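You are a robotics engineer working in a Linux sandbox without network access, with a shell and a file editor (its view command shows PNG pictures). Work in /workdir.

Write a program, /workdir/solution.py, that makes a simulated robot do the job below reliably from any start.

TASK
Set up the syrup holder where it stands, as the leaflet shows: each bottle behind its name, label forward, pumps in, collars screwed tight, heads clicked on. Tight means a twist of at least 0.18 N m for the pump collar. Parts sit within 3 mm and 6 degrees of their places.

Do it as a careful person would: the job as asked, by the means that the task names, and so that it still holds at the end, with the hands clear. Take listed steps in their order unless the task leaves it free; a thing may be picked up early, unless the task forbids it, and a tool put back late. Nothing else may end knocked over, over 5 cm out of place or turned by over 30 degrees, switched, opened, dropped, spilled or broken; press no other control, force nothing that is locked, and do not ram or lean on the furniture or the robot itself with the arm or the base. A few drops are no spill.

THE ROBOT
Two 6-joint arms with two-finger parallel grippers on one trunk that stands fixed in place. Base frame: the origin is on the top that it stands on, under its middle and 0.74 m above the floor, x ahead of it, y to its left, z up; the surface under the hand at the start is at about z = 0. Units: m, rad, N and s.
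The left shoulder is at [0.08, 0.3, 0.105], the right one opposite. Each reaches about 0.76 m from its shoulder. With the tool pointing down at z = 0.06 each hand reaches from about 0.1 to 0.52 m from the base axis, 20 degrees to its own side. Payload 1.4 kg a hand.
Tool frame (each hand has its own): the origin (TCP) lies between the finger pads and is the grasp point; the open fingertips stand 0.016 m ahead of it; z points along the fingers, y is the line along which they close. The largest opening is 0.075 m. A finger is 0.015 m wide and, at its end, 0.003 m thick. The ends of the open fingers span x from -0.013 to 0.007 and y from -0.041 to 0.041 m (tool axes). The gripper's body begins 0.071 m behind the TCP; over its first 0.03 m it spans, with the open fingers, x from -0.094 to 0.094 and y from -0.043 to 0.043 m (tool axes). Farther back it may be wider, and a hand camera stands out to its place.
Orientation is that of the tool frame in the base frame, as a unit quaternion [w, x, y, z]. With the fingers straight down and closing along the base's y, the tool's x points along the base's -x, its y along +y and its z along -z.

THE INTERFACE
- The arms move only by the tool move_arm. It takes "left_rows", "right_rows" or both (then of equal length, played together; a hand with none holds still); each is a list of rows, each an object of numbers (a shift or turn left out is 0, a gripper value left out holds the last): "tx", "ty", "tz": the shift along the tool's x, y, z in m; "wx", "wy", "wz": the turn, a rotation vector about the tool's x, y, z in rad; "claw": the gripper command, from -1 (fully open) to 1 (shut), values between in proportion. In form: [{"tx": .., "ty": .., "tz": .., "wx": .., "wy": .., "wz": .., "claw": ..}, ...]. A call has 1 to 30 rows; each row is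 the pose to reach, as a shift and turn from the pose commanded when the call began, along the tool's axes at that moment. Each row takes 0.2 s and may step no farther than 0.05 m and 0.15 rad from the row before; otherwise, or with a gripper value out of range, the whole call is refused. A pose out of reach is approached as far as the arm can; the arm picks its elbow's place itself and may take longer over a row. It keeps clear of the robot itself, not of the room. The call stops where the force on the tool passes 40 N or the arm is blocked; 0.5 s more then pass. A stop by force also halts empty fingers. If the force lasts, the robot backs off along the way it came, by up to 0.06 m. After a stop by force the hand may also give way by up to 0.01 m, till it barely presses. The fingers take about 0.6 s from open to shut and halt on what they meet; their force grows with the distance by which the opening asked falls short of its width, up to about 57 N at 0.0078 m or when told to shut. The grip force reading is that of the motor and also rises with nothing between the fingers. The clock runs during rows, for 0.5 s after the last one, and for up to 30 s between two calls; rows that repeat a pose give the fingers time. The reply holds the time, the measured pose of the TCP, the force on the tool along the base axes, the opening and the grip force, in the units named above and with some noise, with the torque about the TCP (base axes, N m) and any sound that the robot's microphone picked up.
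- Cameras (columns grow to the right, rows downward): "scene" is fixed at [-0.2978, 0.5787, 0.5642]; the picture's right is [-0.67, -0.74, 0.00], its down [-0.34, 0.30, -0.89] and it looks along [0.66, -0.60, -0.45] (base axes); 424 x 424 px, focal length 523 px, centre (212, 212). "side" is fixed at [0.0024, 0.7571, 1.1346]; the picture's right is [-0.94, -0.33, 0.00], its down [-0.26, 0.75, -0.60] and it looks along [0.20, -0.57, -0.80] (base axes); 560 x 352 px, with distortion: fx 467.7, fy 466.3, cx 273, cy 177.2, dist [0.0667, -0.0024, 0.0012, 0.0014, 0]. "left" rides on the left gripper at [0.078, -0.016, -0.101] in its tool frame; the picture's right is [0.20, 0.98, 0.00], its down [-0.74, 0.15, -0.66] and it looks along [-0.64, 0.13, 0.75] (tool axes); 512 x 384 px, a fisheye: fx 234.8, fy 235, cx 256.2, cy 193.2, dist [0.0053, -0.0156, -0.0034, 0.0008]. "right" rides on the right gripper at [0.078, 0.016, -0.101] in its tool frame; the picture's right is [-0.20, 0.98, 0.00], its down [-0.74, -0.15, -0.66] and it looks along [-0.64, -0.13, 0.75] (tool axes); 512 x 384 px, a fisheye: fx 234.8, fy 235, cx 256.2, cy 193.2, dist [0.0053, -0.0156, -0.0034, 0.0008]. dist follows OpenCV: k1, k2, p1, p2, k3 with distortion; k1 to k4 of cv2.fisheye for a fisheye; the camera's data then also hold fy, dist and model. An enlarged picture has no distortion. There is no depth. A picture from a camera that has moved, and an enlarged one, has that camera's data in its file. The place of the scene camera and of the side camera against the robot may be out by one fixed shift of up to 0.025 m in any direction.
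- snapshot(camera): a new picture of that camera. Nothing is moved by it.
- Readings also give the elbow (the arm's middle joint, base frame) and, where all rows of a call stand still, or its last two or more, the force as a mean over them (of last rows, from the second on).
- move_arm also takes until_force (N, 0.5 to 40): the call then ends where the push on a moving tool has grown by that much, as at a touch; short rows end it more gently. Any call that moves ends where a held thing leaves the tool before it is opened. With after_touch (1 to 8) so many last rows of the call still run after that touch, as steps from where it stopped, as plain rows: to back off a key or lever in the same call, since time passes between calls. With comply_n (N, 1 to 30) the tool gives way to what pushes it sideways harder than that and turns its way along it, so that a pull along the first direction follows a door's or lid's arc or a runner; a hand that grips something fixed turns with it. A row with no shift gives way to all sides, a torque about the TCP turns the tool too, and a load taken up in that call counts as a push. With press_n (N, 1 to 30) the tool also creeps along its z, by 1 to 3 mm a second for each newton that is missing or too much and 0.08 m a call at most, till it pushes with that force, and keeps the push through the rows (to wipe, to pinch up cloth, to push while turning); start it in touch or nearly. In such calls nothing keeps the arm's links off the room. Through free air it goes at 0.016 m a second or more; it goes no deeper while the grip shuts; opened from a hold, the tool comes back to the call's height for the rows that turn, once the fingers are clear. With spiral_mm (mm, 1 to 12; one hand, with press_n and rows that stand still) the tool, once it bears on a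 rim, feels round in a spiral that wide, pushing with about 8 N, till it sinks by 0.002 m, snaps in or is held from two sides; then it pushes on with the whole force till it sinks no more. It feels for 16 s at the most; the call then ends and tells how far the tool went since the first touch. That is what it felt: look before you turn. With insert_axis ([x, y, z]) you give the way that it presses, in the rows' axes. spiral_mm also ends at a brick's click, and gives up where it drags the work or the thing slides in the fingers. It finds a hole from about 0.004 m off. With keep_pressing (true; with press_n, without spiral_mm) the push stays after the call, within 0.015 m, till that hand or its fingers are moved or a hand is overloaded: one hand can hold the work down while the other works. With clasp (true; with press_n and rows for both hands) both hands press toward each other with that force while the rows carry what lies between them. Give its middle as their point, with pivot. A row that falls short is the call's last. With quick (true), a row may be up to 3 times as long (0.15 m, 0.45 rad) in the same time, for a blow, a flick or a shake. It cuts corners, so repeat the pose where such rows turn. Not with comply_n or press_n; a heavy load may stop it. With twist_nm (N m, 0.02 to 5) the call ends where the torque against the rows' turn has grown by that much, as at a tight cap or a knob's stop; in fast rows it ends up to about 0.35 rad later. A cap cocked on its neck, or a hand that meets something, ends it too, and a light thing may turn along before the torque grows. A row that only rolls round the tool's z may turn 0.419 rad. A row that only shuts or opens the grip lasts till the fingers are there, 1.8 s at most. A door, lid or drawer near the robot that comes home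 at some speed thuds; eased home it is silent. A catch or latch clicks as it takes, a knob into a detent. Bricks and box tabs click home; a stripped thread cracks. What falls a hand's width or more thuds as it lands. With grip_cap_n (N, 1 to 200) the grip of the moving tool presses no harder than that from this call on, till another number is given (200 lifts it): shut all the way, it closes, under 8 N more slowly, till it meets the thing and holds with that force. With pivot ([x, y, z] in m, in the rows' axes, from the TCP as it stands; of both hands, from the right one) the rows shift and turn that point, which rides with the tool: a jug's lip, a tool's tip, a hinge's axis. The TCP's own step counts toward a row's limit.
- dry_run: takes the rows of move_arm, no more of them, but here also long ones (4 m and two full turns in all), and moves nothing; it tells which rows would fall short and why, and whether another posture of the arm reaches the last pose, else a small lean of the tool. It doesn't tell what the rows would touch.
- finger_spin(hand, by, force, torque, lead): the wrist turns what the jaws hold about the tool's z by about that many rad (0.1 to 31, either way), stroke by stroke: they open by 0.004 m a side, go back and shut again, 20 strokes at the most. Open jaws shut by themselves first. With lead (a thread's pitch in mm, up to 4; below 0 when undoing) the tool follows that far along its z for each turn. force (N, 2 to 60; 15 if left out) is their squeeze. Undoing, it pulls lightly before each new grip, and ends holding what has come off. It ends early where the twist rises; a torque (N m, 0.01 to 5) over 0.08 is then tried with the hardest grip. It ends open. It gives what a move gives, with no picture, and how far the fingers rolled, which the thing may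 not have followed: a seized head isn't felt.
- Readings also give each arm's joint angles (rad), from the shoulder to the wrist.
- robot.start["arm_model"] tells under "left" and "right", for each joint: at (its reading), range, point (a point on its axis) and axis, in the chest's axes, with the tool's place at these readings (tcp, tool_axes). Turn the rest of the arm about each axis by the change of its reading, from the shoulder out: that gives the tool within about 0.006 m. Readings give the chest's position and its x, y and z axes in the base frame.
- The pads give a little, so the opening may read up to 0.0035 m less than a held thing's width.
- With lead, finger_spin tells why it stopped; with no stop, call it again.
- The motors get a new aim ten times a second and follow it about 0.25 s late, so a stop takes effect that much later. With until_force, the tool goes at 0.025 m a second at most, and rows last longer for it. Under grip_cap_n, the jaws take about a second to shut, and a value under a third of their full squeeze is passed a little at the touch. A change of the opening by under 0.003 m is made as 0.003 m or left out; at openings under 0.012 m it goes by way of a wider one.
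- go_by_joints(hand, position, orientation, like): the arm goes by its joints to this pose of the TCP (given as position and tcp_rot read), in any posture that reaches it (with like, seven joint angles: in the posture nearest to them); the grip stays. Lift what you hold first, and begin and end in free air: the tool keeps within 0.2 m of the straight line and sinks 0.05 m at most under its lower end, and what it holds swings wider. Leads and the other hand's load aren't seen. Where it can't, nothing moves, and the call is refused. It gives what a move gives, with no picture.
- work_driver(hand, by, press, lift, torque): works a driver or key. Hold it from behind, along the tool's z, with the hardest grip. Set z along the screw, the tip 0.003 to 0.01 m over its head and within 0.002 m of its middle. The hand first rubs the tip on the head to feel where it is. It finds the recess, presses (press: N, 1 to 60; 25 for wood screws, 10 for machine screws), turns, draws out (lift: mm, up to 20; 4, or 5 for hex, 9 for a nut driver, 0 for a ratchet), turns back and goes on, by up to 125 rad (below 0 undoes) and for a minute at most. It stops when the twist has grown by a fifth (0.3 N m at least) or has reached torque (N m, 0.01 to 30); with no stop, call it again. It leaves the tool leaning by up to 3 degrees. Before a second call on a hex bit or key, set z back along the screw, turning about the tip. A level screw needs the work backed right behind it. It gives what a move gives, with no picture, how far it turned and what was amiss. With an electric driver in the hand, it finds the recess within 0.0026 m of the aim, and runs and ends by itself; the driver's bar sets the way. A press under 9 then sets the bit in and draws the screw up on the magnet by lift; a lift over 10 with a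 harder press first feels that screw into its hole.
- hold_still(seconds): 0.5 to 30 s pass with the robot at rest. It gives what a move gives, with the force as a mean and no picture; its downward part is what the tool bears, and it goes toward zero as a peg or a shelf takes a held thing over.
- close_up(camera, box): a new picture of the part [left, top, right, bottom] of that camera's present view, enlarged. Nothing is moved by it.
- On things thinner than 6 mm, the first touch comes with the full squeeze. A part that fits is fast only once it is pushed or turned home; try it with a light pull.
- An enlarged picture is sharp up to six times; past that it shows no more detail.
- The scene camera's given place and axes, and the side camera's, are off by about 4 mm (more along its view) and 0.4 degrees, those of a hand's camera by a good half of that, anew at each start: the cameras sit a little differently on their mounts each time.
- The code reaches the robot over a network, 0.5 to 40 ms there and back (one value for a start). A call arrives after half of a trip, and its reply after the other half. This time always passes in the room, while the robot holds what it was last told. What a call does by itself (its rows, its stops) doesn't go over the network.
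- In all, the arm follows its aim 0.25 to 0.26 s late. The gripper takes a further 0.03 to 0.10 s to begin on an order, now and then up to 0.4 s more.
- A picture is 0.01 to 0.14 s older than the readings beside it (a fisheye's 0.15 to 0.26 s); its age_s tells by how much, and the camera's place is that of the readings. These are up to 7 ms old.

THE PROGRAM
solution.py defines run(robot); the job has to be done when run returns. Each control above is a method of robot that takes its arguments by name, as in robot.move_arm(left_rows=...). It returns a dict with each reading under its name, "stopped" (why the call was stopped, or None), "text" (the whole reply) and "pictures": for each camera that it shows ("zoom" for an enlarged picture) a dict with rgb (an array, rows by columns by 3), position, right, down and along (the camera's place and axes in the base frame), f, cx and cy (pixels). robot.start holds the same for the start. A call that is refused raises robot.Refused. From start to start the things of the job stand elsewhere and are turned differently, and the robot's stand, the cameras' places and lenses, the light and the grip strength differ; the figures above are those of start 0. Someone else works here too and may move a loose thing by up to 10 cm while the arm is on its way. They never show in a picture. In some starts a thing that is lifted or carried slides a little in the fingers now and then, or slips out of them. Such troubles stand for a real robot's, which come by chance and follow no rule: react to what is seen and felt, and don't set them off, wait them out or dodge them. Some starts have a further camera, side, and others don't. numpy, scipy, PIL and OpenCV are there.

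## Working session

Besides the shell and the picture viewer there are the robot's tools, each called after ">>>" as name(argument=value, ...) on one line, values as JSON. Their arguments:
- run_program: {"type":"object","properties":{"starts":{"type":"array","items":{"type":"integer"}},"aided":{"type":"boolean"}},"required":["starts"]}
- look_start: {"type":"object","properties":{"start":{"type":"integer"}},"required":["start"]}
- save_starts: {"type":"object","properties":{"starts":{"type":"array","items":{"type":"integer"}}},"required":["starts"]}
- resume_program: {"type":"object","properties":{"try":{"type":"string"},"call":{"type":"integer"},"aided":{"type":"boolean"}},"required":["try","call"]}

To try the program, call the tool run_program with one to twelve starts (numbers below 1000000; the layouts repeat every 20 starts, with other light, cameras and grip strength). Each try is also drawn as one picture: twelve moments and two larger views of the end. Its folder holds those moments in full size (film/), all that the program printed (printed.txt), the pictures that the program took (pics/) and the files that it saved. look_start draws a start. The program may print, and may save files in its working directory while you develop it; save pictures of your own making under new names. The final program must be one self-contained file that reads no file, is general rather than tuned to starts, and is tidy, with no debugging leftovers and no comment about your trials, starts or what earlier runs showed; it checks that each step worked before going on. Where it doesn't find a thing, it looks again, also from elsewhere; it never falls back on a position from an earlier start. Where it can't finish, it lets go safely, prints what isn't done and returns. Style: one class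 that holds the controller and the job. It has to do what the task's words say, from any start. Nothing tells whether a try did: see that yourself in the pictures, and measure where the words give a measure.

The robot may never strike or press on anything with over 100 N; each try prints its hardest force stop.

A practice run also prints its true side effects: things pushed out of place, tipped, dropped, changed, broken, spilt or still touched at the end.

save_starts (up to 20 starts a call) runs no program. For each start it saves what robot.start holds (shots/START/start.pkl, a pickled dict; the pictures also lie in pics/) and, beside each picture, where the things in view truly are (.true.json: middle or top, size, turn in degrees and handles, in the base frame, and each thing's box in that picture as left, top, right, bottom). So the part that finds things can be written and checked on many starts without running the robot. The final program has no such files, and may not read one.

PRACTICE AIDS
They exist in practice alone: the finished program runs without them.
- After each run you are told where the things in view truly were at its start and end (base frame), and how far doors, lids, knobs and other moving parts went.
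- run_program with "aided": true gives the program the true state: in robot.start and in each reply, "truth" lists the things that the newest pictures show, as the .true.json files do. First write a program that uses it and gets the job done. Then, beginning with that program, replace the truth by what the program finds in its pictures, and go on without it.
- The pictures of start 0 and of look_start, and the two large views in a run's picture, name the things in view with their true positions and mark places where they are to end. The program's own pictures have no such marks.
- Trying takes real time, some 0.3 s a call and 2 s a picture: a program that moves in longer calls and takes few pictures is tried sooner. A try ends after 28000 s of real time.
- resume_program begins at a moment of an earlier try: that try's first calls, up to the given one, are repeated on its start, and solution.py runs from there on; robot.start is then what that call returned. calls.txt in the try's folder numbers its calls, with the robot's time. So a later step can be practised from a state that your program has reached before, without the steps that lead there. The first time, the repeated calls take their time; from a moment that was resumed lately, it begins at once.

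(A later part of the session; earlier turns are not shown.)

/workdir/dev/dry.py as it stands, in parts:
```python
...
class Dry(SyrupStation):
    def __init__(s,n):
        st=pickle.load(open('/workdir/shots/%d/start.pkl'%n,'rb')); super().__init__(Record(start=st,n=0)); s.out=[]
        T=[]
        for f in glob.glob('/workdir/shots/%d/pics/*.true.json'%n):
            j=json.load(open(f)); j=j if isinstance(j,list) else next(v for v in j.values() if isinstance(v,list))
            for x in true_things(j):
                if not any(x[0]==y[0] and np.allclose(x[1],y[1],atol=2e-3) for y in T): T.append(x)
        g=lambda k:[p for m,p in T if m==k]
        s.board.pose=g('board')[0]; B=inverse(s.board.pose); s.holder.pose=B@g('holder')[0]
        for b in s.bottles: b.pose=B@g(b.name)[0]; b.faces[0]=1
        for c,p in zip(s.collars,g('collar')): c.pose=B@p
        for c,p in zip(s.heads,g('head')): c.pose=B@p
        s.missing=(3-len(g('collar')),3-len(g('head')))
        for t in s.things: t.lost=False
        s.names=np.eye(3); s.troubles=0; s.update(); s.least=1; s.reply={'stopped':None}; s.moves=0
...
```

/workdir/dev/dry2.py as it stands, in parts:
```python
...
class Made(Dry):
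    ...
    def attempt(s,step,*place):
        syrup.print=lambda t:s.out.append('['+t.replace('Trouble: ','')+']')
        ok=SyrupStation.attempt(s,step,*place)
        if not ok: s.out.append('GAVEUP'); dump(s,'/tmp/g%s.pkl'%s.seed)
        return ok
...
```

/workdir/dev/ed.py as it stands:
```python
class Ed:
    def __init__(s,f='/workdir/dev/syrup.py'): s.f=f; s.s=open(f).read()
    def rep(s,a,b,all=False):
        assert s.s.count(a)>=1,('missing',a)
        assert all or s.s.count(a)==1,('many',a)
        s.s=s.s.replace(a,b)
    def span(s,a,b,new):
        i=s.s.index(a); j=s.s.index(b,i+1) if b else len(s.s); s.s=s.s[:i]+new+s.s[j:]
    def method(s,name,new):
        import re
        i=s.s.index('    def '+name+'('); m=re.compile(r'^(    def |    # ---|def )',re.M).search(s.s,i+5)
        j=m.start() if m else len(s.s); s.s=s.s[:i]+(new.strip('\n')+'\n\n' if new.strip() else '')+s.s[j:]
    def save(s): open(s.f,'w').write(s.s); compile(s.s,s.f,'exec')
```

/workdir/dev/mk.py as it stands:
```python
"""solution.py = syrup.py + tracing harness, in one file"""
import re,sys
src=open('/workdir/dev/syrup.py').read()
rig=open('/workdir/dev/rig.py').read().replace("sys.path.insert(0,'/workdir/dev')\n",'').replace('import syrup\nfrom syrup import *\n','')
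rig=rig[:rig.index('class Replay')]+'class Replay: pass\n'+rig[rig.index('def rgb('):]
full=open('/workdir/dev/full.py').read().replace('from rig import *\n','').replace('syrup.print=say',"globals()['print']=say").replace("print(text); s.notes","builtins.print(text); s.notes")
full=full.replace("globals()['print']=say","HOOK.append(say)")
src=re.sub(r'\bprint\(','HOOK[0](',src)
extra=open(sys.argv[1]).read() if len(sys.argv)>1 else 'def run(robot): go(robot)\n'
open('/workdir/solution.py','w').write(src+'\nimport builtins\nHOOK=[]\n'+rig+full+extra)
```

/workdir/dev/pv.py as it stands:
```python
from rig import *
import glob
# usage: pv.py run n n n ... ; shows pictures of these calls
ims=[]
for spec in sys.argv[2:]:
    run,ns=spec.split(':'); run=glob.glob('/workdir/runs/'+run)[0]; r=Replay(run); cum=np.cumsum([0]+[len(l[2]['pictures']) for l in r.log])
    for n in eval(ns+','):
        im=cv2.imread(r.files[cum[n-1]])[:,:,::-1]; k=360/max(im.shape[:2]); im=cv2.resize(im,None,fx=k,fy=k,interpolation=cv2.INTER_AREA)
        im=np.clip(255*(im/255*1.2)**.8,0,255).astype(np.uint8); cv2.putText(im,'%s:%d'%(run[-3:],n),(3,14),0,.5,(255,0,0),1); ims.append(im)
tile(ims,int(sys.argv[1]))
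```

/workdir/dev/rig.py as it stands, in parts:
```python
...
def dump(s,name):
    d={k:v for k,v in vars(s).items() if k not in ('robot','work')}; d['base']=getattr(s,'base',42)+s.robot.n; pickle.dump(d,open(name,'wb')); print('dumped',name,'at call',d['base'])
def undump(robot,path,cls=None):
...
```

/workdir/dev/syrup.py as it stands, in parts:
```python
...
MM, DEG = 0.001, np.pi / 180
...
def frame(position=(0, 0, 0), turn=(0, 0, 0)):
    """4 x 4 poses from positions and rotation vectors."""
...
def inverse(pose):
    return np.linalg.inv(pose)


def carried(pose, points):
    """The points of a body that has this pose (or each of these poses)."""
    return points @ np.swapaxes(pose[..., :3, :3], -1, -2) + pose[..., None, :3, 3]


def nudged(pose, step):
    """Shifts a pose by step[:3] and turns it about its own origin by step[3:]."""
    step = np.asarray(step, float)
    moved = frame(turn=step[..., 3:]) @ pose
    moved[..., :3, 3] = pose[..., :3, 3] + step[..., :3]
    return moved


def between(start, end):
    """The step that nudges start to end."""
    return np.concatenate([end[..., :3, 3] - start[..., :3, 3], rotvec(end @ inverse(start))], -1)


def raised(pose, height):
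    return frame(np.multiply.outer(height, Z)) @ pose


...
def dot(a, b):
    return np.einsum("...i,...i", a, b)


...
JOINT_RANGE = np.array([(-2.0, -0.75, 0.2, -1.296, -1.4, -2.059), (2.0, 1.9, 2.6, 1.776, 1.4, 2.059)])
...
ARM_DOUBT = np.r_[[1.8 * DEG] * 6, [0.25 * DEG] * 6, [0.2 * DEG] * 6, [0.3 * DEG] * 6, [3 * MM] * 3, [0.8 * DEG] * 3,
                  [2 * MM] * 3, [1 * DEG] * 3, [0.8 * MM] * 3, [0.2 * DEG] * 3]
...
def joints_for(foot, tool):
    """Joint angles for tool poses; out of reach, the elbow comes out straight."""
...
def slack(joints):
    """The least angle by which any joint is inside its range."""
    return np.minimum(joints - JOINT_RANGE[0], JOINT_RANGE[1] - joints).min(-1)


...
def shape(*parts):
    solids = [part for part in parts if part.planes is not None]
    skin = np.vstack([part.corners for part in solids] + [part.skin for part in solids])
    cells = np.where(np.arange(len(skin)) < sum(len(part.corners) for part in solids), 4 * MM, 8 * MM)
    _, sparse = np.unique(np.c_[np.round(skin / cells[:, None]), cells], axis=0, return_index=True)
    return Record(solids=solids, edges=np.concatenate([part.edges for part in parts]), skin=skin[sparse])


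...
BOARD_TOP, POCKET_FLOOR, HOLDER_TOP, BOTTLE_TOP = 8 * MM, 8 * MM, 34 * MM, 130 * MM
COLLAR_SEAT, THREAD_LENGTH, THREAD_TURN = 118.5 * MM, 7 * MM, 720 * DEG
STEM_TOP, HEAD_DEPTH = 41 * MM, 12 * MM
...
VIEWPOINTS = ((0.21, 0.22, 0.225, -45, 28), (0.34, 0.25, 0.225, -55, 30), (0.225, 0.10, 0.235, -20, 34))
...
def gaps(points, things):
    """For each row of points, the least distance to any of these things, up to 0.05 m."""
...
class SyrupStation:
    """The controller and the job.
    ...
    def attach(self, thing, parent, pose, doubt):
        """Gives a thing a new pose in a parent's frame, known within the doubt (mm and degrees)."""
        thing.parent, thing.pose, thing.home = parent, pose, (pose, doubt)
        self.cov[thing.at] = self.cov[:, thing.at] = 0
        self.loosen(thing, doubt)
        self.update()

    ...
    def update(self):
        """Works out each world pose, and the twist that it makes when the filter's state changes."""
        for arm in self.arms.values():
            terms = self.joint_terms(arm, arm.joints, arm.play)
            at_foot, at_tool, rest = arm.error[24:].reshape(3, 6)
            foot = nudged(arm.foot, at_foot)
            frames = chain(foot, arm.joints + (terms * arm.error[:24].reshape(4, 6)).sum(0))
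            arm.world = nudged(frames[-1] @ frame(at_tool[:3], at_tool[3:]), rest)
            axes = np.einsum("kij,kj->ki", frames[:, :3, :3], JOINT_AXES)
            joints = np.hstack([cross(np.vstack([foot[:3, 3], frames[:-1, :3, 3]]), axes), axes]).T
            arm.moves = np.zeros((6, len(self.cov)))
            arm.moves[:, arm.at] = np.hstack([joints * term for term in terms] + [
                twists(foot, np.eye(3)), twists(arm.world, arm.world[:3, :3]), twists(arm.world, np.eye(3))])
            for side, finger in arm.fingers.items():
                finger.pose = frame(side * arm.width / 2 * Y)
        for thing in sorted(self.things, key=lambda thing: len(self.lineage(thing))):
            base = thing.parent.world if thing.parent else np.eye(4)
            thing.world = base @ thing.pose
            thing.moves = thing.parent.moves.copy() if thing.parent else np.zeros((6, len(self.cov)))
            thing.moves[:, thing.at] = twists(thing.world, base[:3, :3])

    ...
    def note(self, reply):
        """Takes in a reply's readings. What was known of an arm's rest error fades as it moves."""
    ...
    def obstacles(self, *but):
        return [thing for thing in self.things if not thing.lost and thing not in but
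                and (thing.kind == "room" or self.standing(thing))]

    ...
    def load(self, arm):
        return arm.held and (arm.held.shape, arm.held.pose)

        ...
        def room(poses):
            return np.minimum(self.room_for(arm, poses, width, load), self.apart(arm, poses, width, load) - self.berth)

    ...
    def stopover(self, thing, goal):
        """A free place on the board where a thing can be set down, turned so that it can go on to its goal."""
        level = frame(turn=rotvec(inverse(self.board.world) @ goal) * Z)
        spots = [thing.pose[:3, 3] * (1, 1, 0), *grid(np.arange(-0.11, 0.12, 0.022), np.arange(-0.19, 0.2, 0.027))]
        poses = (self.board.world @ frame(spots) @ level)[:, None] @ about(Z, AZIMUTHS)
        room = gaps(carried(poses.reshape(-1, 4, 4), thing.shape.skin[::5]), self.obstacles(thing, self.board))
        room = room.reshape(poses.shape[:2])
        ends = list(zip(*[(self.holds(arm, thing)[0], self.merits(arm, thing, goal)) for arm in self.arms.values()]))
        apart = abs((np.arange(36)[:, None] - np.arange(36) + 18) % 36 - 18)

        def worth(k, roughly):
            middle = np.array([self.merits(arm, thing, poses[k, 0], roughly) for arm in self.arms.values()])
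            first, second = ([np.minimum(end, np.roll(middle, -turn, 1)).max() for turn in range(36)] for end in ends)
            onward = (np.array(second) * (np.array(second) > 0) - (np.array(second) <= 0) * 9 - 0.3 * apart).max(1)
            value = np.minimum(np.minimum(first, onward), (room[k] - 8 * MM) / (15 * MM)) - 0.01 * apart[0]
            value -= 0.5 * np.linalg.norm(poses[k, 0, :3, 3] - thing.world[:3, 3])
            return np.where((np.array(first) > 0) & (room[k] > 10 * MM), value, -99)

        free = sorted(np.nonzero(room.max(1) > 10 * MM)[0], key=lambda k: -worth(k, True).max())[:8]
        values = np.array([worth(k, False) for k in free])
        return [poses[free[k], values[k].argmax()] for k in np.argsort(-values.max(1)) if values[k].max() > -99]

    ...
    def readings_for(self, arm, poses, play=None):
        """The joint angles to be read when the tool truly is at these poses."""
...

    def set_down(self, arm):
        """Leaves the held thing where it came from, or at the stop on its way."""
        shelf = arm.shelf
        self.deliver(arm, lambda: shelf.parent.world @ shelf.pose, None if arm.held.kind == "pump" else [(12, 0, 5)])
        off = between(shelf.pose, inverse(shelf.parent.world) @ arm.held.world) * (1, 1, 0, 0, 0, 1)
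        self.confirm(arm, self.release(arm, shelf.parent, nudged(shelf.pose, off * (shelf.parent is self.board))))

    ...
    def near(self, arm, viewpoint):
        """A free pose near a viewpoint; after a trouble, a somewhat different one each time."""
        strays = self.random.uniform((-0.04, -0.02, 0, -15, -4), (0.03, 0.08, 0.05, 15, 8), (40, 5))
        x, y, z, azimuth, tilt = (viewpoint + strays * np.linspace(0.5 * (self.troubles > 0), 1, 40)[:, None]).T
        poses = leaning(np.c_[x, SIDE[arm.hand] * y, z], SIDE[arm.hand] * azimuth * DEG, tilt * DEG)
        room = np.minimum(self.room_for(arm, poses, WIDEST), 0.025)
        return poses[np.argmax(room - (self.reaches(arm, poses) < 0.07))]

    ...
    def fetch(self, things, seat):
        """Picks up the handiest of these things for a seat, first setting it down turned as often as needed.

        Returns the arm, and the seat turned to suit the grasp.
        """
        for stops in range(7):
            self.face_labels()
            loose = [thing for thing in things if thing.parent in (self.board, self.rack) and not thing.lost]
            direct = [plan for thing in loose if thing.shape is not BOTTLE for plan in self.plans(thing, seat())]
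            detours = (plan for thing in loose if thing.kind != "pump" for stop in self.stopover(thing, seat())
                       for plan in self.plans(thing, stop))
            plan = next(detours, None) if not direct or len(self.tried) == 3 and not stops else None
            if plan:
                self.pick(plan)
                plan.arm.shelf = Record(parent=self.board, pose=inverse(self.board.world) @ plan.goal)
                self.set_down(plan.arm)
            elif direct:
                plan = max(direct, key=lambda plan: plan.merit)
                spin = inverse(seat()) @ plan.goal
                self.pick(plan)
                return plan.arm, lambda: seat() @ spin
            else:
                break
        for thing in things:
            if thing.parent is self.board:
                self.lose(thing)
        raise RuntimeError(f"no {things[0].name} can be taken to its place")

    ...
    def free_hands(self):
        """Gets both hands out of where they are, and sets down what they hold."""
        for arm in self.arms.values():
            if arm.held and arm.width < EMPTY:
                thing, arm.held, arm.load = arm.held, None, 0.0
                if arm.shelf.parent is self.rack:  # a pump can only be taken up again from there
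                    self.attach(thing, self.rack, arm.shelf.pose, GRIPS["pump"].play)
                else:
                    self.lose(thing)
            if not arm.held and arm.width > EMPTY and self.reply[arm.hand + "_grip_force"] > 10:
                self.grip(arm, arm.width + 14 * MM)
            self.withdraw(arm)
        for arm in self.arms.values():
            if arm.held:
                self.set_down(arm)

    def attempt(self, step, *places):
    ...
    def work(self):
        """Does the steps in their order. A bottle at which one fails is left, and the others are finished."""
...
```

```bash
cd /workdir/dev; sed -i "s/Record(start=st,n=0)/Record(start=st,n=0,Refused=KeyError)/" dry.py; python mk.py
```

```text
(no output)
```

>>> run_program(starts=[254,249], aided=true)

```text
start 254: the program ran to its end; ended at 924 s after 680 calls; force stops 0; side effects: none; picture: runs/040_start254/film.png
truly, at the start (base frame, m): vanilla syrup bottle middle [0.42, 0.102, 0.073], turned -90.0 degrees; syrup pump middle [0.425, -0.062, 0.094], turned -90.0 degrees; caramel syrup bottle middle [0.402, -0.004, 0.073], turned 168.0 degrees; syrup pump middle [0.425, -0.127, 0.094], turned -90.0 degrees; mint syrup bottle middle [0.42, 0.19, 0.073], turned -90.0 degrees; syrup pump middle [0.425, -0.192, 0.094], turned -90.0 degrees; pump collar middle [0.205, 0.171, 0.017], turned -24.0 degrees; pump head middle [0.217, -0.171, 0.019], turned 87.0 degrees; pump collar middle [0.291, 0.185, 0.017], turned 90.0 degrees; pump head middle [0.282, -0.186, 0.019], turned 0.0 degrees; pump collar middle [0.353, 0.185, 0.017], turned 90.0 degrees; pump head middle [0.344, -0.186, 0.019], turned 0.0 degrees; syrup leaflet middle [0.561,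 -0.495, 0.133], turned -94.0 degrees; small drying board middle [0.335, 0.0, 0.067], turned -90.0 degrees; syrup holder middle [0.265, 0.0, 0.025], turned -90.0 degrees; yellow bar cloth middle [0.321, 0.699, 0.023], its own corners [[0.331, 0.802, 0.012], [0.331, 0.694, 0.005], [0.335, 0.575, 0.038], [0.234, 0.734, 0.005]], 33% lying open
truly, at the end (base frame, m): vanilla syrup bottle middle [0.265, 0.075, 0.081], turned -92.0 degrees; syrup pump middle [0.265, -0.075, 0.106], turned -75.0 degrees; caramel syrup bottle middle [0.265, 0.0, 0.081], turned -92.0 degrees; syrup pump middle [0.265, 0.074, 0.106], turned -52.0 degrees; mint syrup bottle middle [0.265, -0.075, 0.081], turned -92.0 degrees; syrup pump middle [0.265, 0.0, 0.106], turned -45.0 degrees; pump collar middle [0.265, -0.075, 0.143], turned -109.0 degrees; pump head middle [0.25, -0.075, 0.186], turned -91.0 degrees; pump collar middle [0.265, 0.0, 0.143], turned 99.0 degrees; pump head middle [0.25, 0.075, 0.186], turned -91.0 degrees; pump collar middle [0.265, 0.075, 0.143], turned 76.0 degrees; pump head middle [0.249, 0.0, 0.186], turned -91.0 degrees; syrup leaflet middle [0.561, -0.495, 0.133], turned -94.0 degrees; small drying board middle [0.335, 0.0, 0.067], turned -90.0 degrees; syrup holder middle [0.265, 0.0, 0.025], turned -90.0 degrees; yellow bar cloth middle [0.321, 0.699, 0.023], its own corners [[0.331, 0.802, 0.012], [0.331, 0.694, 0.005], [0.335, 0.575, 0.038], [0.234, 0.734, 0.005]], 33% lying open
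end calls 680 min 21

start 249: the program ran to its end; ended at 1204 s after 847 calls; force stops 0; side effects: none; picture: runs/040_start249/film.png
truly, at the start (base frame, m): vanilla syrup bottle middle [0.37, 0.152, 0.073], turned -90.0 degrees; syrup pump middle [0.375, -0.012, 0.094], turned -90.0 degrees; caramel syrup bottle middle [0.37, 0.064, 0.073], turned -90.0 degrees; syrup pump middle [0.375, -0.077, 0.094], turned -90.0 degrees; mint syrup bottle middle [0.381, 0.245, 0.073], turned 115.0 degrees; syrup pump middle [0.375, -0.142, 0.094], turned -90.0 degrees; pump collar middle [0.173, 0.235, 0.017], turned 90.0 degrees; pump head middle [0.162, -0.109, 0.019], turned 175.0 degrees; pump collar middle [0.241, 0.235, 0.017], turned 90.0 degrees; pump head middle [0.232, -0.136, 0.019], turned 0.0 degrees; pump collar middle [0.303, 0.235, 0.017], turned 90.0 degrees; pump head middle [0.315, -0.118, 0.019], turned 178.0 degrees; syrup leaflet middle [0.519, -0.426, 0.133], turned -91.0 degrees; syrup holder middle [0.215, 0.05, 0.025], turned -90.0 degrees; small drying board middle [0.285, 0.05, 0.067], turned -90.0 degrees; teal t-shirt middle [0.256, -0.687, 0.037], its own corners (two of the hem, then the upper outer ends) [[0.24, -0.705, 0.005], [0.249, -0.654, 0.006], [0.22, -0.599, 0.005], [0.306, -0.732, 0.005]], the middle of its top edge [0.253, -0.659, 0.068], 18% lying open
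truly, at the end (base frame, m): vanilla syrup bottle middle [0.216, 0.124, 0.081], turned -91.0 degrees; syrup pump middle [0.215, -0.024, 0.106], turned -113.0 degrees; caramel syrup bottle middle [0.216, 0.05, 0.081], turned -92.0 degrees; syrup pump middle [0.216, 0.124, 0.106], turned -31.0 degrees; mint syrup bottle middle [0.215, -0.025, 0.081], turned -93.0 degrees; syrup pump middle [0.216, 0.049, 0.106], turned -42.0 degrees; pump collar middle [0.216, 0.124, 0.143], turned -174.0 degrees; pump head middle [0.199, -0.024, 0.186], turned -91.0 degrees; pump collar middle [0.215, -0.025, 0.143], turned 120.0 degrees; pump head middle [0.2, 0.049, 0.186], turned -92.0 degrees; pump collar middle [0.216, 0.05, 0.143], turned 102.0 degrees; pump head middle [0.2, 0.124, 0.186], turned -92.0 degrees; syrup leaflet middle [0.519, -0.426, 0.133], turned -91.0 degrees; syrup holder middle [0.215, 0.05, 0.025], turned -90.0 degrees; small drying board middle [0.285, 0.05, 0.067], turned -90.0 degrees; teal t-shirt middle [0.256, -0.687, 0.037], its own corners (two of the hem, then the upper outer ends) [[0.24, -0.705, 0.005], [0.249, -0.654, 0.006], [0.22, -0.599, 0.005], [0.306, -0.732, 0.005]], the middle of its top edge [0.253, -0.659, 0.068], 18% lying open
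end calls 847 min 27
```

```bash
cd /workdir/dev; export OMP_NUM_THREADS=1 OPENBLAS_NUM_THREADS=1; cat > t3.py <<'EOF'
def run(robot):
    pickle.dump(robot.start,open('start.pkl','wb'))
    for k,v in robot.start.items():
        if k.startswith(('left','right')): builtins.print(k,v)
    builtins.print(robot.start['text'][-600:])
EOF
python mk.py t3.py; cat > q26.py <<'EOF'
from rig import *
import json,glob
run='/workdir/runs/039_start254'
fs=sorted(glob.glob(run+'/pics/*.json'),key=lambda f:int(os.path.basename(f).split('_')[0]))[-34:]
for f in fs:
    j=json.load(open(f)); print(os.path.basename(f),j.get('camera'),np.round(np.array(j['position'])*1000),np.round(j['along'],2))
EOF
python q26.py
```

```text
589_zoom.json None [109.  31. 276.] [ 0.9   0.37 -0.25]
592_right.json None [ 348. -311.  119.] [-0.07  0.95 -0.3 ]
593_zoom.json None [ 348. -311.  119.] [-0.07  0.95 -0.3 ]
595_zoom.json None [ 350. -298.   98.] [-0.07  0.95 -0.3 ]
597_zoom.json None [ 350. -290.   86.] [-0.08  0.95 -0.3 ]
600_zoom.json None [ 350. -289.  101.] [-0.08  0.95 -0.3 ]
603_left.json None [436. 154. 243.] [ 0.25 -0.97  0.04]
604_right.json None [126.  -6. 285.] [ 0.92  0.19 -0.34]
605_zoom.json None [126.  -6. 285.] [ 0.92  0.19 -0.34]
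607_zoom.json None [127.   1. 273.] [ 0.93  0.13 -0.35]
608_zoom.json None [436. 154. 243.] [ 0.25 -0.97  0.04]
612_zoom.json None [129.   1. 263.] [ 0.93  0.12 -0.35]
613_zoom.json None [436. 154. 243.] [ 0.25 -0.97  0.04]
615_zoom.json None [128.   3. 253.] [ 0.92  0.12 -0.37]
616_zoom.json None [436. 154. 243.] [ 0.25 -0.97  0.04]
619_zoom.json None [129.   4. 254.] [ 0.93  0.11 -0.36]
622_right.json None [  18. -131.  102.] [ 0.96 -0.16 -0.24]
623_zoom.json None [  18. -131.  102.] [ 0.96 -0.16 -0.24]
625_zoom.json None [  45. -128.   80.] [ 0.97 -0.17 -0.19]
628_zoom.json None [  54. -129.   68.] [ 0.97 -0.16 -0.2 ]
631_zoom.json None [  55. -129.   85.] [ 0.96 -0.16 -0.21]
633_left.json None [300.  98. 273.] [ 0.58 -0.71 -0.4 ]
634_right.json None [ 229. -270.   76.] [ 0.76  0.64 -0.1 ]
635_zoom.json None [ 229. -270.   76.] [ 0.76  0.64 -0.1 ]
637_zoom.json None [ 231. -276.   67.] [ 0.75  0.66 -0.07]
638_zoom.json None [300.  98. 273.] [ 0.58 -0.71 -0.4 ]
640_zoom.json None [ 234. -275.   55.] [ 0.75  0.66 -0.05]
641_zoom.json None [300.  98. 273.] [ 0.58 -0.71 -0.4 ]
644_zoom.json None [ 215. -296.   84.] [ 0.75  0.66 -0.06]
648_left.json None [339. -60. 134.] [-0.08 -0.93 -0.37]
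649_zoom.json None [339. -60. 134.] [-0.08 -0.93 -0.37]
651_zoom.json None [338. -67. 106.] [-0.08 -0.92 -0.39]
653_zoom.json None [339. -75.  95.] [-0.07 -0.92 -0.38]
656_zoom.json None [340. -75. 110.] [-0.07 -0.92 -0.38]
```

>>> resume_program(try="039_start254", call=610, aided=true)

```text
start 254: the program ran to its end; ended at 992 s after 0 calls; force stops 0; side effects: none; picture: runs/041_start254/film.png
truly, at the start (base frame, m): vanilla syrup bottle middle [0.42, 0.102, 0.073], turned -90.0 degrees; syrup pump middle [0.425, -0.062, 0.094], turned -90.0 degrees; caramel syrup bottle middle [0.402, -0.004, 0.073], turned 168.0 degrees; syrup pump middle [0.425, -0.127, 0.094], turned -90.0 degrees; mint syrup bottle middle [0.42, 0.19, 0.073], turned -90.0 degrees; syrup pump middle [0.425, -0.192, 0.094], turned -90.0 degrees; pump collar middle [0.205, 0.171, 0.017], turned -24.0 degrees; pump head middle [0.217, -0.171, 0.019], turned 87.0 degrees; pump collar middle [0.291, 0.185, 0.017], turned 90.0 degrees; pump head middle [0.282, -0.186, 0.019], turned 0.0 degrees; pump collar middle [0.353, 0.185, 0.017], turned 90.0 degrees; pump head middle [0.344, -0.186, 0.019], turned 0.0 degrees; syrup leaflet middle [0.561, -0.495, 0.133], turned -94.0 degrees; small drying board middle [0.335, 0.0, 0.067], turned -90.0 degrees; syrup holder middle [0.265, 0.0, 0.025], turned -90.0 degrees; yellow bar cloth middle [0.321, 0.699, 0.023], its own corners [[0.331, 0.802, 0.012], [0.331, 0.694, 0.005], [0.335, 0.575, 0.038], [0.234, 0.734, 0.005]], 33% lying open
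truly, at the end (base frame, m): vanilla syrup bottle middle [0.265, 0.075, 0.081], turned -93.0 degrees; syrup pump middle [0.265, -0.075, 0.106], turned -75.0 degrees; caramel syrup bottle middle [0.265, 0.0, 0.081], turned -92.0 degrees; syrup pump middle [0.265, 0.001, 0.106], turned -62.0 degrees; mint syrup bottle middle [0.265, -0.075, 0.081], turned -93.0 degrees; syrup pump middle [0.265, 0.075, 0.106], turned -102.0 degrees; pump collar middle [0.265, -0.075, 0.143], turned 34.0 degrees; pump head middle [0.347, -0.178, 0.019], turned 138.0 degrees; pump collar middle [0.265, 0.0, 0.143], turned 46.0 degrees; pump head middle [0.25, 0.075, 0.186], turned -91.0 degrees; pump collar middle [0.265, 0.075, 0.143], turned 78.0 degrees; pump head middle [0.25, 0.001, 0.186], turned -92.0 degrees; small drying board middle [0.335, 0.0, 0.067], turned -90.0 degrees; syrup holder middle [0.265, 0.0, 0.025], turned -90.0 degrees; syrup leaflet middle [0.561, -0.495, 0.133], turned -94.0 degrees; teal t-shirt middle [0.306, -0.737, 0.037], its own corners (two of the hem, then the upper outer ends) [[0.29, -0.755, 0.005], [0.299, -0.704, 0.006], [0.27, -0.649, 0.005], [0.356, -0.782, 0.005]], the middle of its top edge [0.303, -0.709, 0.068], 18% lying open
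left_position [0.3302, -0.1714, 0.087]
left_tcp_rot [0.215, 0.809, 0.539, -0.093]
left_contact_force [-1.6, -0.5, -0.7]
left_torque [0.0, -0.02, 0.03]
left_gripper_width 0.044
left_grip_force 0.0
left_joint angles [1.066, 0.82, 0.0, 0.857, 1.014, 1.426, -0.864]
left_elbow [0.1632, 0.113, 0.285]
right_position [0.3327, -0.3973, 0.218]
right_tcp_rot [0.25, -0.373, 0.892, 0.054]
right_contact_force [0.5, -0.7, 0.4]
right_torque [0.01, 0.0, 0.01]
right_gripper_width 0.0749
right_grip_force 0.2
right_joint angles [-0.466, -0.065, 0.0, 1.524, 1.417, 1.121, -1.197]
right_elbow [0.0629, -0.3009, 0.3681]
left joints allow a turn about the tool's z of [1.047, -2.967]
_grip_force: 0.0
left_joint angles: [1.066, 0.82, 0.0, 0.857, 1.014, 1.426, -0.864]
left_elbow: [0.1632, 0.113, 0.285]
right_position: [0.3327, -0.3973, 0.218]
right_tcp_rot: [0.25, -0.373, 0.892, 0.054]
right_contact_force: [0.5, -0.7, 0.4]
right_torque: [0.01, 0.0, 0.01]
right_gripper_width: 0.0749
right_grip_force: 0.2
right_joint angles: [-0.466, -0.065, 0.0, 1.524, 1.417, 1.121, -1.197]
right_elbow: [0.0629, -0.3009, 0.3681]
left joints allow a turn about the tool's z of: [1.047, -2.967]
chest position: [-0.0, 0.0001, 0.1051]
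chest axes: [[1.0, 0.0, 0.0], [0.0, 1.0, 0.0], [0.0, 0.0, 1.0]]
```

```bash
cd /workdir/dev; export OMP_NUM_THREADS=1 OPENBLAS_NUM_THREADS=1; cp syrup.py ../solution.py; cat > q26.py <<'EOF'
from rig import *
import json,glob
run='/workdir/runs/039_start254'
st,log=pickle.load(open('/workdir/runs/040_start254/log.pkl','rb'))
s=SyrupStation(Record(start=st)); arm=s.arms['left']
for n in ('648_left','651_zoom','653_zoom','656_zoom'):
    j=json.load(open(run+'/pics/'+n+'.json'))
    if n.endswith('left'): R=Rotation.from_matrix(np.transpose([j[k] for k in('right','down','along')])); C=frame(j['position'],R.as_rotvec()); T0=C@inverse(arm.camera.pose); p0=np.array(j['position'])
    T=T0.copy(); T[:3,3]+=np.array(j['position'])-p0
    q=joints_for(arm.foot,T); print(n,(T[:3,3]/MM).round(),q.round(3),slack(q).round(3))
e=pickle.load(open('/workdir/runs/041_start254/start.pkl','rb')); s.note(e); print(arm.joints.round(3),slack(arm.joints))
print(JOINT_RANGE); print(st['arm_model']['left']['range'], st['arm_model']['left']['at'])
E=pickle.load(open('/workdir/runs/040_start254/end.pkl','rb')); print((E['arms']['left'].error[:24].reshape(4,6)/DEG).round(2),E['arms']['left'].error[24:].round(4))
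EOF
python q26.py; python pv.py 3 "039_start254:601,604" 2>&1 | tail -1
```

```text
648_left [ 330. -178.   80.] [-1.072  0.81   0.674  1.182  0.151  0.869] 0.474
651_zoom [ 329. -185.   52.] [-1.08   0.836  0.737  1.091  0.148  0.862] 0.537
653_zoom [ 330. -193.   41.] [-1.086  0.877  0.708  1.079  0.145  0.857] 0.508
656_zoom [ 330. -193.   56.] [-1.085  0.881  0.642  1.142  0.146  0.857] 0.442
[-1.067  0.818  0.622  1.25   0.146  0.866] 0.42227045412007597
[[-2.    -0.75   0.2   -1.296 -1.4   -2.059]
 [ 2.     1.9    2.6    1.776  1.4    2.059]]
[[-2.58309, 3.01942], [-1.53589, 2.05949], [0.0, 0.0], [0.03491, 3.05433], [-1.53589, 1.53589], [0.03491, 3.10669], [-2.05949, 2.05949]] [0.00628, 0.44995, 0.0, 1.37026, 1.34129, 1.56626, 0.00803]
[[ 1.65  0.41 -0.12  2.59 -2.1  -4.77]
 [-0.14 -0.03 -0.01 -0.02 -0.01 -0.01]
 [ 0.    0.06  0.01  0.16  0.13  0.01]
 [ 0.12 -0.    0.09 -0.11 -0.26 -0.  ]] [-0.0098 -0.0027  0.     -0.005  -0.0163 -0.021  -0.0001  0.0043  0.0002  0.0001 -0.      0.1038  0.0002 -0.0001 -0.0001  0.0002 -0.0003  0.0002]
FileNotFoundError: [Errno 2] No such file or directory: '/workdir/runs/039_start254/log.pkl'
```

```bash
cd /workdir/dev; export OMP_NUM_THREADS=1 OPENBLAS_NUM_THREADS=1; pkill -f dry2.py; cat > dry3.py <<'EOF'
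"""Dry runs of the heads alone, with arm errors and grasp noise."""
from dry2 import *
class Heads(Made):
    def __init__(s,seed,boards,layout=None):
        if layout is None: super().__init__(seed,boards)
        else: Dry.__init__(s,layout); s.tag='L%d'%layout; s.reply={'stopped':None,'left_grip_force':0,'right_grip_force':0}
        r=s.dice=np.random.default_rng(seed+999); s.random=np.random.default_rng(seed)
        if layout is None:
            for t in s.heads:
                if r.random()<.5:
                    for k in range(30):
                        mid=np.array((-.0155,0,0))
                        p=t.pose@frame(mid); p=nudged(p,(*r.uniform(-.01,.01,2),0,0,0,r.uniform(-3.14,3.14)))@frame(-mid)
                        if gaps(carried(s.board.world,carried(p,t.shape.skin))[None],s.obstacles(t,s.board))[0]>.008: t.pose=p; s.update(); break
        for arm in s.arms.values(): arm.error=ARM_DOUBT*r.standard_normal(len(ARM_DOUBT))*(np.arange(len(ARM_DOUBT))<36)
        for p,b,u,c in zip(s.places,s.bottles,s.pumps,s.collars):
            p.bottle,p.pump,p.collar,p.done=b,u,c,4
            s.attach(b,s.holder,frame((0,p.y,POCKET_FLOOR)),(0,)*6); s.attach(u,b,frame(BOTTLE_TOP*Z),(0,)*6); s.attach(c,b,frame(COLLAR_SEAT*Z),(0,)*6)
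        for arm in s.arms.values(): arm.joints=s.readings_for(arm,s.near(arm,VIEWPOINTS[0])); s.update()
    def begin(s): s.troubles=0
    def move(s,arm,poses,claw=None,speed=.15,**k):
        s.moves+=1
        if claw is not None: arm.width=claw
        return SyrupStation.move(s,arm,poses,claw,speed,**k)
    def send(s,arm,joints,claw=None,**k):
        arm.joints=joints[-1]; s.update(); return True
    def hold(s,arm,thing,doubt):
        super().hold(arm,thing,doubt); thing.pose=nudged(thing.pose,s.dice.standard_normal(6)*(1.5*MM,0,1.5*MM,1*DEG,2*DEG,1*DEG)); s.update()
    def fetch(s,things,seat):
        s.out.append('|'); return super().fetch(things,seat)
if __name__=='__main__':
    for n in eval(sys.argv[1]):
        a=eval(sys.argv[2]); a=a[n%len(a)]
        s=Heads(n,[a],a if isinstance(a,int) else None); s.seed=n; t=time.time()
        try: s.work()
        except Exception as x: s.out.append('CRASH %r'%x); traceback.print_exc()
        print(n,s.tag,'%.0fs'%(time.time()-t),*s.out,flush=True)
EOF
(nohup python dry3.py "range(0,12)" "[14]" > /tmp/d0.txt 2>&1 &); (nohup python dry3.py "range(0,12)" "[9]" > /tmp/d1.txt 2>&1 &); sleep 560; cat /tmp/d0.txt /tmp/d1.txt | cut -c1-500
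```

```text
0 L14 41s | hea:r9/47 | hea:r-11/36 | hea:r0/12 hea:r29/33
1 L14 39s | hea:r9/47 | hea:r-11/36 | hea:r-10/12 hea:r29/33
2 L14 41s | hea:r9/47 | hea:r-11/36 | hea:r0/12 hea:r29/33
3 L14 38s | hea:r9/47 | hea:r-11/36 | hea:r119/19 hea:r20/33
4 L14 46s | hea:r9/47 | hea:r-7/42 | hea:r-30/5 hea:l-30/40
5 L14 45s | hea:r20/40 | hea:r-7/42 | hea:r-30/5 hea:l-30/40
6 L14 46s | hea:r20/40 | hea:r-1/36 | hea:r-30/5 hea:l-30/40
7 L14 45s | hea:r20/40 | hea:r-1/36 | hea:r-30/5 hea:l-30/33
8 L14 48s | hea:r9/47 | hea:r-11/36 | hea:r149/2 hea:l-30/40
9 L14 50s | hea:r20/40 | hea:r-1/36 | hea:r-30/5 hea:l-30/33
10 L14 71s | hea:r20/40 | hea:r-7/42 | hea:r149/5 noroute hea:r20/40
11 L14 44s | hea:r9/47 | hea:r0/40 | hea:r0/12 hea:r29/33
0 L9 119s | hea:r-20/19 hea:l-30/33 | hea:r29/26 hea:l-30/40 noroute | hea:l27/30 hea:r29/40
1 L9 114s | hea:r-40/19 hea:l-30/26 | hea:r10/26 hea:l-30/33 noroute | hea:l50/19 hea:r29/33
2 L9 116s | hea:r-20/19 hea:l-30/33 | hea:r29/26 hea:l-30/40 noroute | hea:l27/30 hea:r29/40
3 L9 105s | hea:r-40/19 hea:l-30/26 | hea:r29/26 hea:l-30/40 noroute | hea:l27/30 hea:r29/40
```

```bash
cd /workdir/dev; python - <<'EOF'
import cv2,numpy as np
d='/workdir/runs/039_start254/pics/'
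ims=[cv2.resize(np.clip(255*(cv2.imread(d+n+'.png')/255*1.3)**.75,0,255).astype(np.uint8),(480,400)) for n in ('644_zoom','648_left','649_zoom','651_zoom','653_zoom','656_zoom')]
cv2.imwrite('/workdir/pics/m.png',np.vstack([np.hstack(ims[:3]),np.hstack(ims[3:])]))
EOF
cat /tmp/d1.txt | cut -c1-400 | tail -n +5
```

```text
4 L9 130s | hea:r-20/19 hea:l-30/33 | hea:r29/26 hea:l-30/40 noroute | hea:l50/19 noroute hea:r29/33
```

View /workdir/pics/m.png

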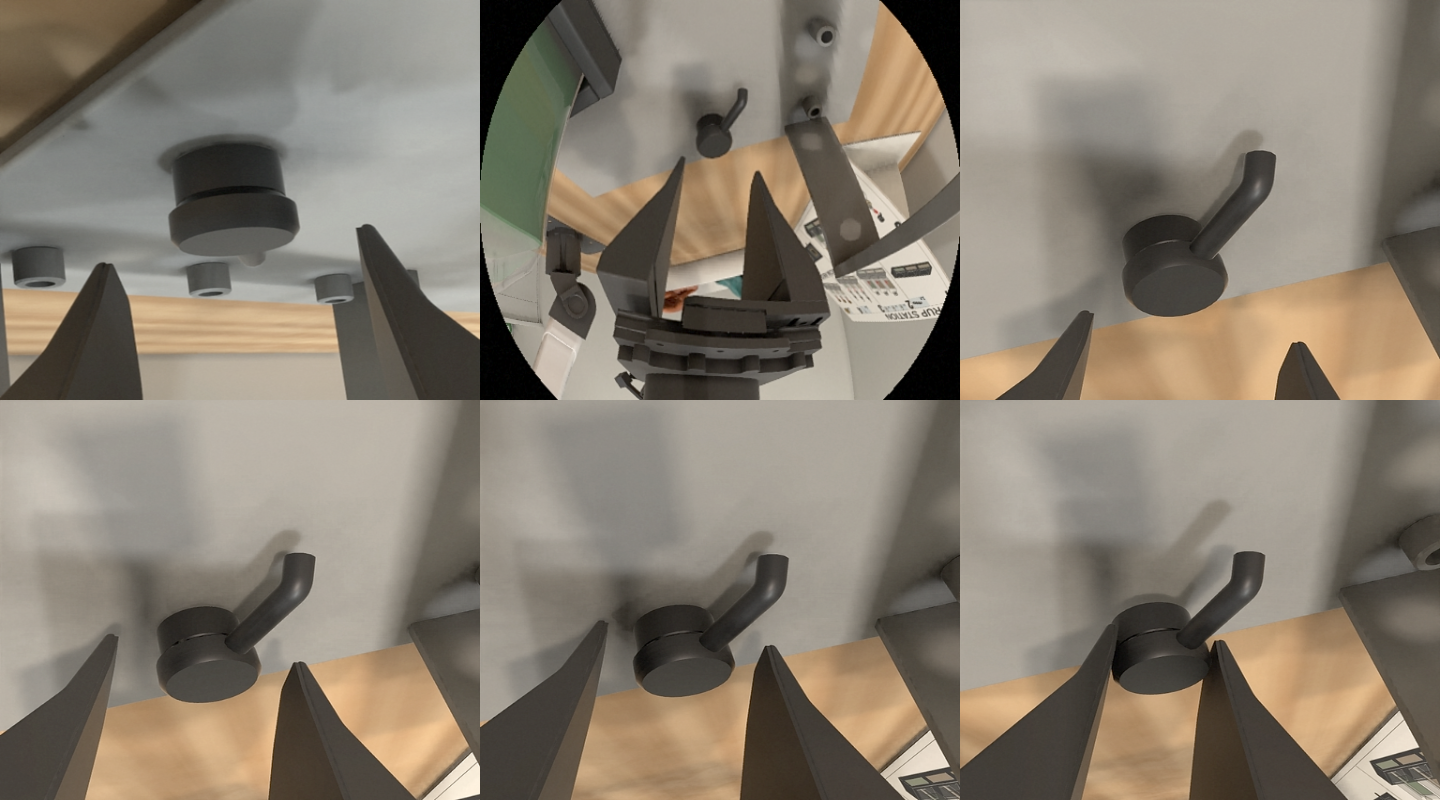

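```bash
cd /workdir/dev; export OMP_NUM_THREADS=1 OPENBLAS_NUM_THREADS=1; pkill -f dry3.py; cat > q27.py <<'EOF'
from dry3 import *
E=pickle.load(open('/workdir/runs/040_start254/end.pkl','rb'))
for seed in eval(sys.argv[1]):
    s=Heads(seed,None,14); s.seed=seed; r=s.dice
    for h in s.arms: s.arms[h].error=E['arms'][h].error.copy()
    for arm in s.arms.values(): arm.joints=s.readings_for(arm,s.near(arm,VIEWPOINTS[0])); s.update()
    for p,h in zip(s.places[:2],s.heads[1:]): p.head=h; p.done=5; s.attach(h,p.pump,frame((STEM_TOP-HEAD_DEPTH)*Z),(0,)*6)
    h=s.heads[0]; w=frame((.347+r.normal()*.001,-.178+r.normal()*.001,.008),(228+r.normal()*2)*DEG*Z)@frame((.0155,0,0)); s.attach(h,s.board,inverse(s.board.world)@w,(0,)*6)
    take=s.take
    def spy(plan):
        t=np.array([plan.thing.world,raised(plan.goal,.018),plan.goal])@plan.grasp
        s.out.append('(to %s elbow %s)'%((plan.goal[:3,3]/MM).round(),s.readings_for(plan.arm,t)[:,2].round(2))); take(plan)
    s.take=spy
    s.attempt(s.put_head,s.places[2]); print(seed,*s.out,flush=True)
EOF
sed -i "s/if k not in ('robot','work')/if k not in ('robot','work','take')/" rig.py
python q27.py "range(0,4)" > /tmp/d0.txt 2>&1 & python q27.py "range(4,8)" > /tmp/d1.txt 2>&1 & sleep 240; cat /tmp/d0.txt /tmp/d1.txt | cut -c1-700
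```

```text
0 | (to [ 247. -163.    8.] elbow [0.59 0.   0.  ]) hea:l36/24 noroute noroute noroute noroute [the left hand found no free way.] noroute noroute noroute noroute [the left hand found no free way.] | (to [265. -75. 187.] elbow [2.24 1.23 1.33]) hea:r19/26
1 | (to [ 313. -163.    8.] elbow [2.36 1.81 1.86]) hea:r109/40 (to [265. -75. 187.] elbow [2.24 1.35 1.45]) hea:r57/30
4 | (to [ 247. -163.    8.] elbow [0.58 0.   0.  ]) hea:l36/24 (to [265. -75. 187.] elbow [2.32 1.35 1.45]) hea:r20/33
5 | (to [ 313. -163.    8.] elbow [2.36 1.81 1.86]) hea:r109/40 (to [265. -75. 187.] elbow [2.24 1.35 1.45]) hea:r57/30
```

```bash
cd /workdir/dev; export OMP_NUM_THREADS=1 OPENBLAS_NUM_THREADS=1; pkill -f q27.py; cat > e39.py <<'EOF'
from ed import Ed
e=Ed()
e.rep('''    """The least angle by which any joint is inside its range."""
    return np.minimum(joints - JOINT_RANGE[0], JOINT_RANGE[1] - joints).min(-1)
''','''    """The least angle by which any joint is inside its range. A nearly straight elbow has little reach to give."""
    inside = np.minimum(joints - JOINT_RANGE[0], JOINT_RANGE[1] - joints)
    bend = joints[..., 2] - JOINT_RANGE[0, 2]
    return np.minimum(inside.min(-1), np.maximum(bend / 3, bend - 0.14))
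''')
e.method('holds','''
    def holds(self, thing):
        """Each arm and roll that can take a thing up, with its grasps' merits. Light things may be taken askew."""
        rolls = (0.0,) if thing.kind in ("bottle", "pump") else (0.0, -15 * DEG, 15 * DEG)
        for arm, roll in itertools.product(self.arms.values(), rolls):
            merits = self.merits(arm, thing, thing.world, roll=roll) * (0.2 if roll else 1)
            for pose in self.tried:  # a grasp that has led to trouble, or one like it, is the last choice
                off = between(pose, thing.world @ self.grasps(thing, roll)) / np.repeat((0.03, 0.3), 3)
                merits *= np.where(merits > 0, 1 - 0.95 * np.exp(-dot(off, off) ** 2), 1)
            if merits.max() > 0:
                yield arm, roll, merits
''')
e.rep('''        for arm in self.arms.values():
            (here, grasps), there = self.holds(arm, thing), self.merits(arm, thing, goal)
''','''        for arm, roll, here in self.holds(thing):
            grasps, there = self.grasps(thing, roll), self.merits(arm, thing, goal, roll=roll)
''')
e.span('''        ends = list(zip(*[(self.holds''','''        free = sorted(np.nonzero''','''        starts = list(self.holds(thing))
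        ends = [(arm, 0.0, self.merits(arm, thing, goal)) for arm in self.arms.values()]
        apart = abs((np.arange(36)[:, None] - np.arange(36) + 18) % 36 - 18)

        def leg(ways, stop, roughly):
            """For each turn at a stop, the best merit of a grasp that also serves at the leg's other end."""
            pairs = [(merits, self.merits(arm, thing, stop, roughly, roll)) for arm, roll, merits in ways]
            return np.array([max((np.minimum(far, np.roll(near, -turn, 0)).max() for far, near in pairs), default=-1)
                             for turn in range(36)])

        def worth(k, roughly):
            first, second = (leg(ways, poses[k, 0], roughly) for ways in (starts, ends))
            onward = (np.where(second > 0, second, -9) - 0.3 * apart).max(1)
            value = np.minimum(np.minimum(first, onward), (room[k] - 8 * MM) / (15 * MM)) - 0.01 * apart[0]
            value -= 0.5 * np.linalg.norm(poses[k, 0, :3, 3] - thing.world[:3, 3])
            return np.where((first > 0) & (room[k] > 10 * MM), value, -99)

''')
e.rep('''    def set_down(self, arm):
        """Leaves the held thing where it came from, or at the stop on its way."""
        shelf = arm.shelf
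''','''    def set_down(self, arm, shelf):
        """Leaves the held thing at a pose on the board or in the rack."""
''')
e.rep('''                plan.arm.shelf = Record(parent=self.board, pose=inverse(self.board.world) @ plan.goal)
                self.set_down(plan.arm)
''','''                self.set_down(plan.arm, Record(parent=self.board, pose=inverse(self.board.world) @ plan.goal))
''')
e.rep('''            if arm.held:
                self.set_down(arm)
''','''            if arm.held:
                self.set_down(arm, arm.shelf)
''')
e.rep('''"""Gets both hands out of where they are, and sets down what they hold."""''','''"""Gets both hands out of where they are, and puts what they hold back where it came from."""''')
e.save()
EOF
python e39.py; awk 'length>120' syrup.py; grep -n 'shelf' syrup.py; grep -n 'slack(\|reaches(' syrup.py | cut -c1-150
```

```text
408:                                     parent=None, held=None, aim=None, shelf=None, fingers={})
1179:        arm.held, arm.shelf, arm.load = thing, Record(parent=thing.parent, pose=thing.pose), grip.mass
1276:    def set_down(self, arm, shelf):
1278:        self.deliver(arm, lambda: shelf.parent.world @ shelf.pose, None if arm.held.kind == "pump" else [(12, 0, 5)])
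1279:        off = between(shelf.pose, inverse(shelf.parent.world) @ arm.held.world) * (1, 1, 0, 0, 0, 1)
1280:        self.confirm(arm, self.release(arm, shelf.parent, nudged(shelf.pose, off * (shelf.parent is self.board))))
1508:                if arm.shelf.parent is self.rack:  # a pump can only be taken up again from there
1509:                    self.attach(thing, self.rack, arm.shelf.pose, GRIPS["pump"].play)
1517:                self.set_down(arm, arm.shelf)
134:def slack(joints):
857:    def reaches(self, arm, poses):
858:        return slack(self.readings_for(arm, poses))
904:            if slack(joints_for(arm.foot, stops)).min(initial=1) < 0.1:
909:            if self.reaches(arm, path).min() > min(0.045, self.reaches(arm, ends).min() - 0.01):
929:        merit = np.minimum(self.reaches(arm, stages).min(0) - 0.07, 0.25) * 4
1016:        usable = self.reaches(arm, poses) > 0.08
1060:        if slack(joints).min() < -0.06:
1101:        reach = np.minimum(self.reaches(arm, poses), 0.01)
1108:        poses = poses[:np.argmin([True, *(self.reaches(arm, poses[1:]) > 0), False])]
1290:        return poses[np.argmax(room - (self.reaches(arm, poses) < 0.07))]
1385:            free = (self.reaches(arm, tools) > 0.15) & (room > 6 * MM)
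1386:            for first in np.nonzero(free & (self.reaches(arm, backed(tools, STANDOFF)) > 0.05))[0]:
1388:                worth = count - tilt / 8 + 2 * self.reaches(arm, tools[first:first + count]).min()
```

```bash
cd /workdir/dev; export OMP_NUM_THREADS=1 OPENBLAS_NUM_THREADS=1; (python q27.py "range(0,4)"; python dry3.py "range(0,6)" "[14]") > /tmp/d0.txt 2>&1 & (python q27.py "range(4,6)"; python dry3.py "range(0,6)" "[9]") > /tmp/d1.txt 2>&1 & sleep 570; cat /tmp/d0.txt /tmp/d1.txt | cut -c1-500
```

```text
0 | (to [225. 161.   8.] elbow [1.97 0.61 0.69]) hea:r-10/9 noroute noroute noroute noroute [the right hand found no free way.] | (to [ 247. -163.    8.] elbow [2.19 2.21 2.27]) hea:r98/36 (to [265. -75. 187.] elbow [2.32 1.39 1.48]) hea:r29/33
1 | (to [ 335. -163.    8.] elbow [2.23 1.99 2.04]) hea:r88/36 (to [265. -75. 187.] elbow [2.27 1.49 1.58]) hea:r51/36
2 | (to [ 247. -163.    8.] elbow [2.2  2.21 2.27]) hea:r98/36 (to [265. -75. 187.] elbow [2.24 1.25 1.35]) hea:r29/26
3 | (to [ 247. -163.    8.] elbow [2.34 2.07 2.12]) hea:r110/40 (to [265. -75. 187.] elbow [2.27 1.28 1.37]) hea:r46/24
0 L14 62s | hea:r9/47 | hea:r-30/5 hea:l-30/33 | hea:r0/40
1 L14 58s | hea:r9/47 | hea:r-30/5 hea:l-30/33 | hea:r0/40
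2 L14 54s | hea:r9/47 | hea:r0/40 | hea:r0/12 hea:r29/33
3 L14 57s | hea:r9/47 | hea:r-30/5 hea:l-30/33 | hea:r0/40
4 L14 58s | hea:r9/47 | hea:r-30/5 hea:l-30/40 | hea:r0/47
5 L14 56s | hea:r20/40 | hea:r-30/5 hea:l-30/33 | hea:r0/47
4 | (to [ 247. -163.    8.] elbow [2.2  2.21 2.27]) hea:r98/36 (to [265. -75. 187.] elbow [2.24 1.25 1.35]) hea:r29/26
5 | (to [ 313. -190.    8.] elbow [2.04 2.   2.05]) hea:r89/40 (to [ 269. -190.    8.] elbow [2.   1.7  1.75]) hea:r-150/9 (to [265. -75. 187.] elbow [1.01 0.9  1.01]) hea:l-19/40
dumped /tmp/g0.pkl at call 42
0 L9 175s | hea:r47/30 [the right hand cannot reach so far.] | hea:r31/36 [the right hand cannot reach so far.] | hea:r57/30 [the right hand cannot reach so far.] | hea:l-150/26 noroute hea:r21/36 [the right hand cannot reach so far.] | hea:r37/30 [the right hand cannot reach so far.] | hea:r57/30 [the right hand cannot reach so far.] GAVEUP | hea:r57/30 | hea:r140/19 hea:r29/40 [Not done at the holder's left place: head clicked on.]
dumped /tmp/g1.pkl at call 42
1 L9 198s | hea:r47/30 [the right hand cannot reach so far.] | hea:r31/36 [the right hand cannot reach so far.] | hea:r57/30 [the right hand cannot reach so far.] | hea:l-150/26 noroute noroute hea:r31/36 [the right hand cannot reach so far.] | hea:r57/30 [the right hand cannot reach so far.] | hea:r31/36 [the right hand cannot reach so far.] GAVEUP | hea:r57/30 | hea:r150/19 hea:r29/40 [Not done at the holder's left place: head clicked on.]
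```

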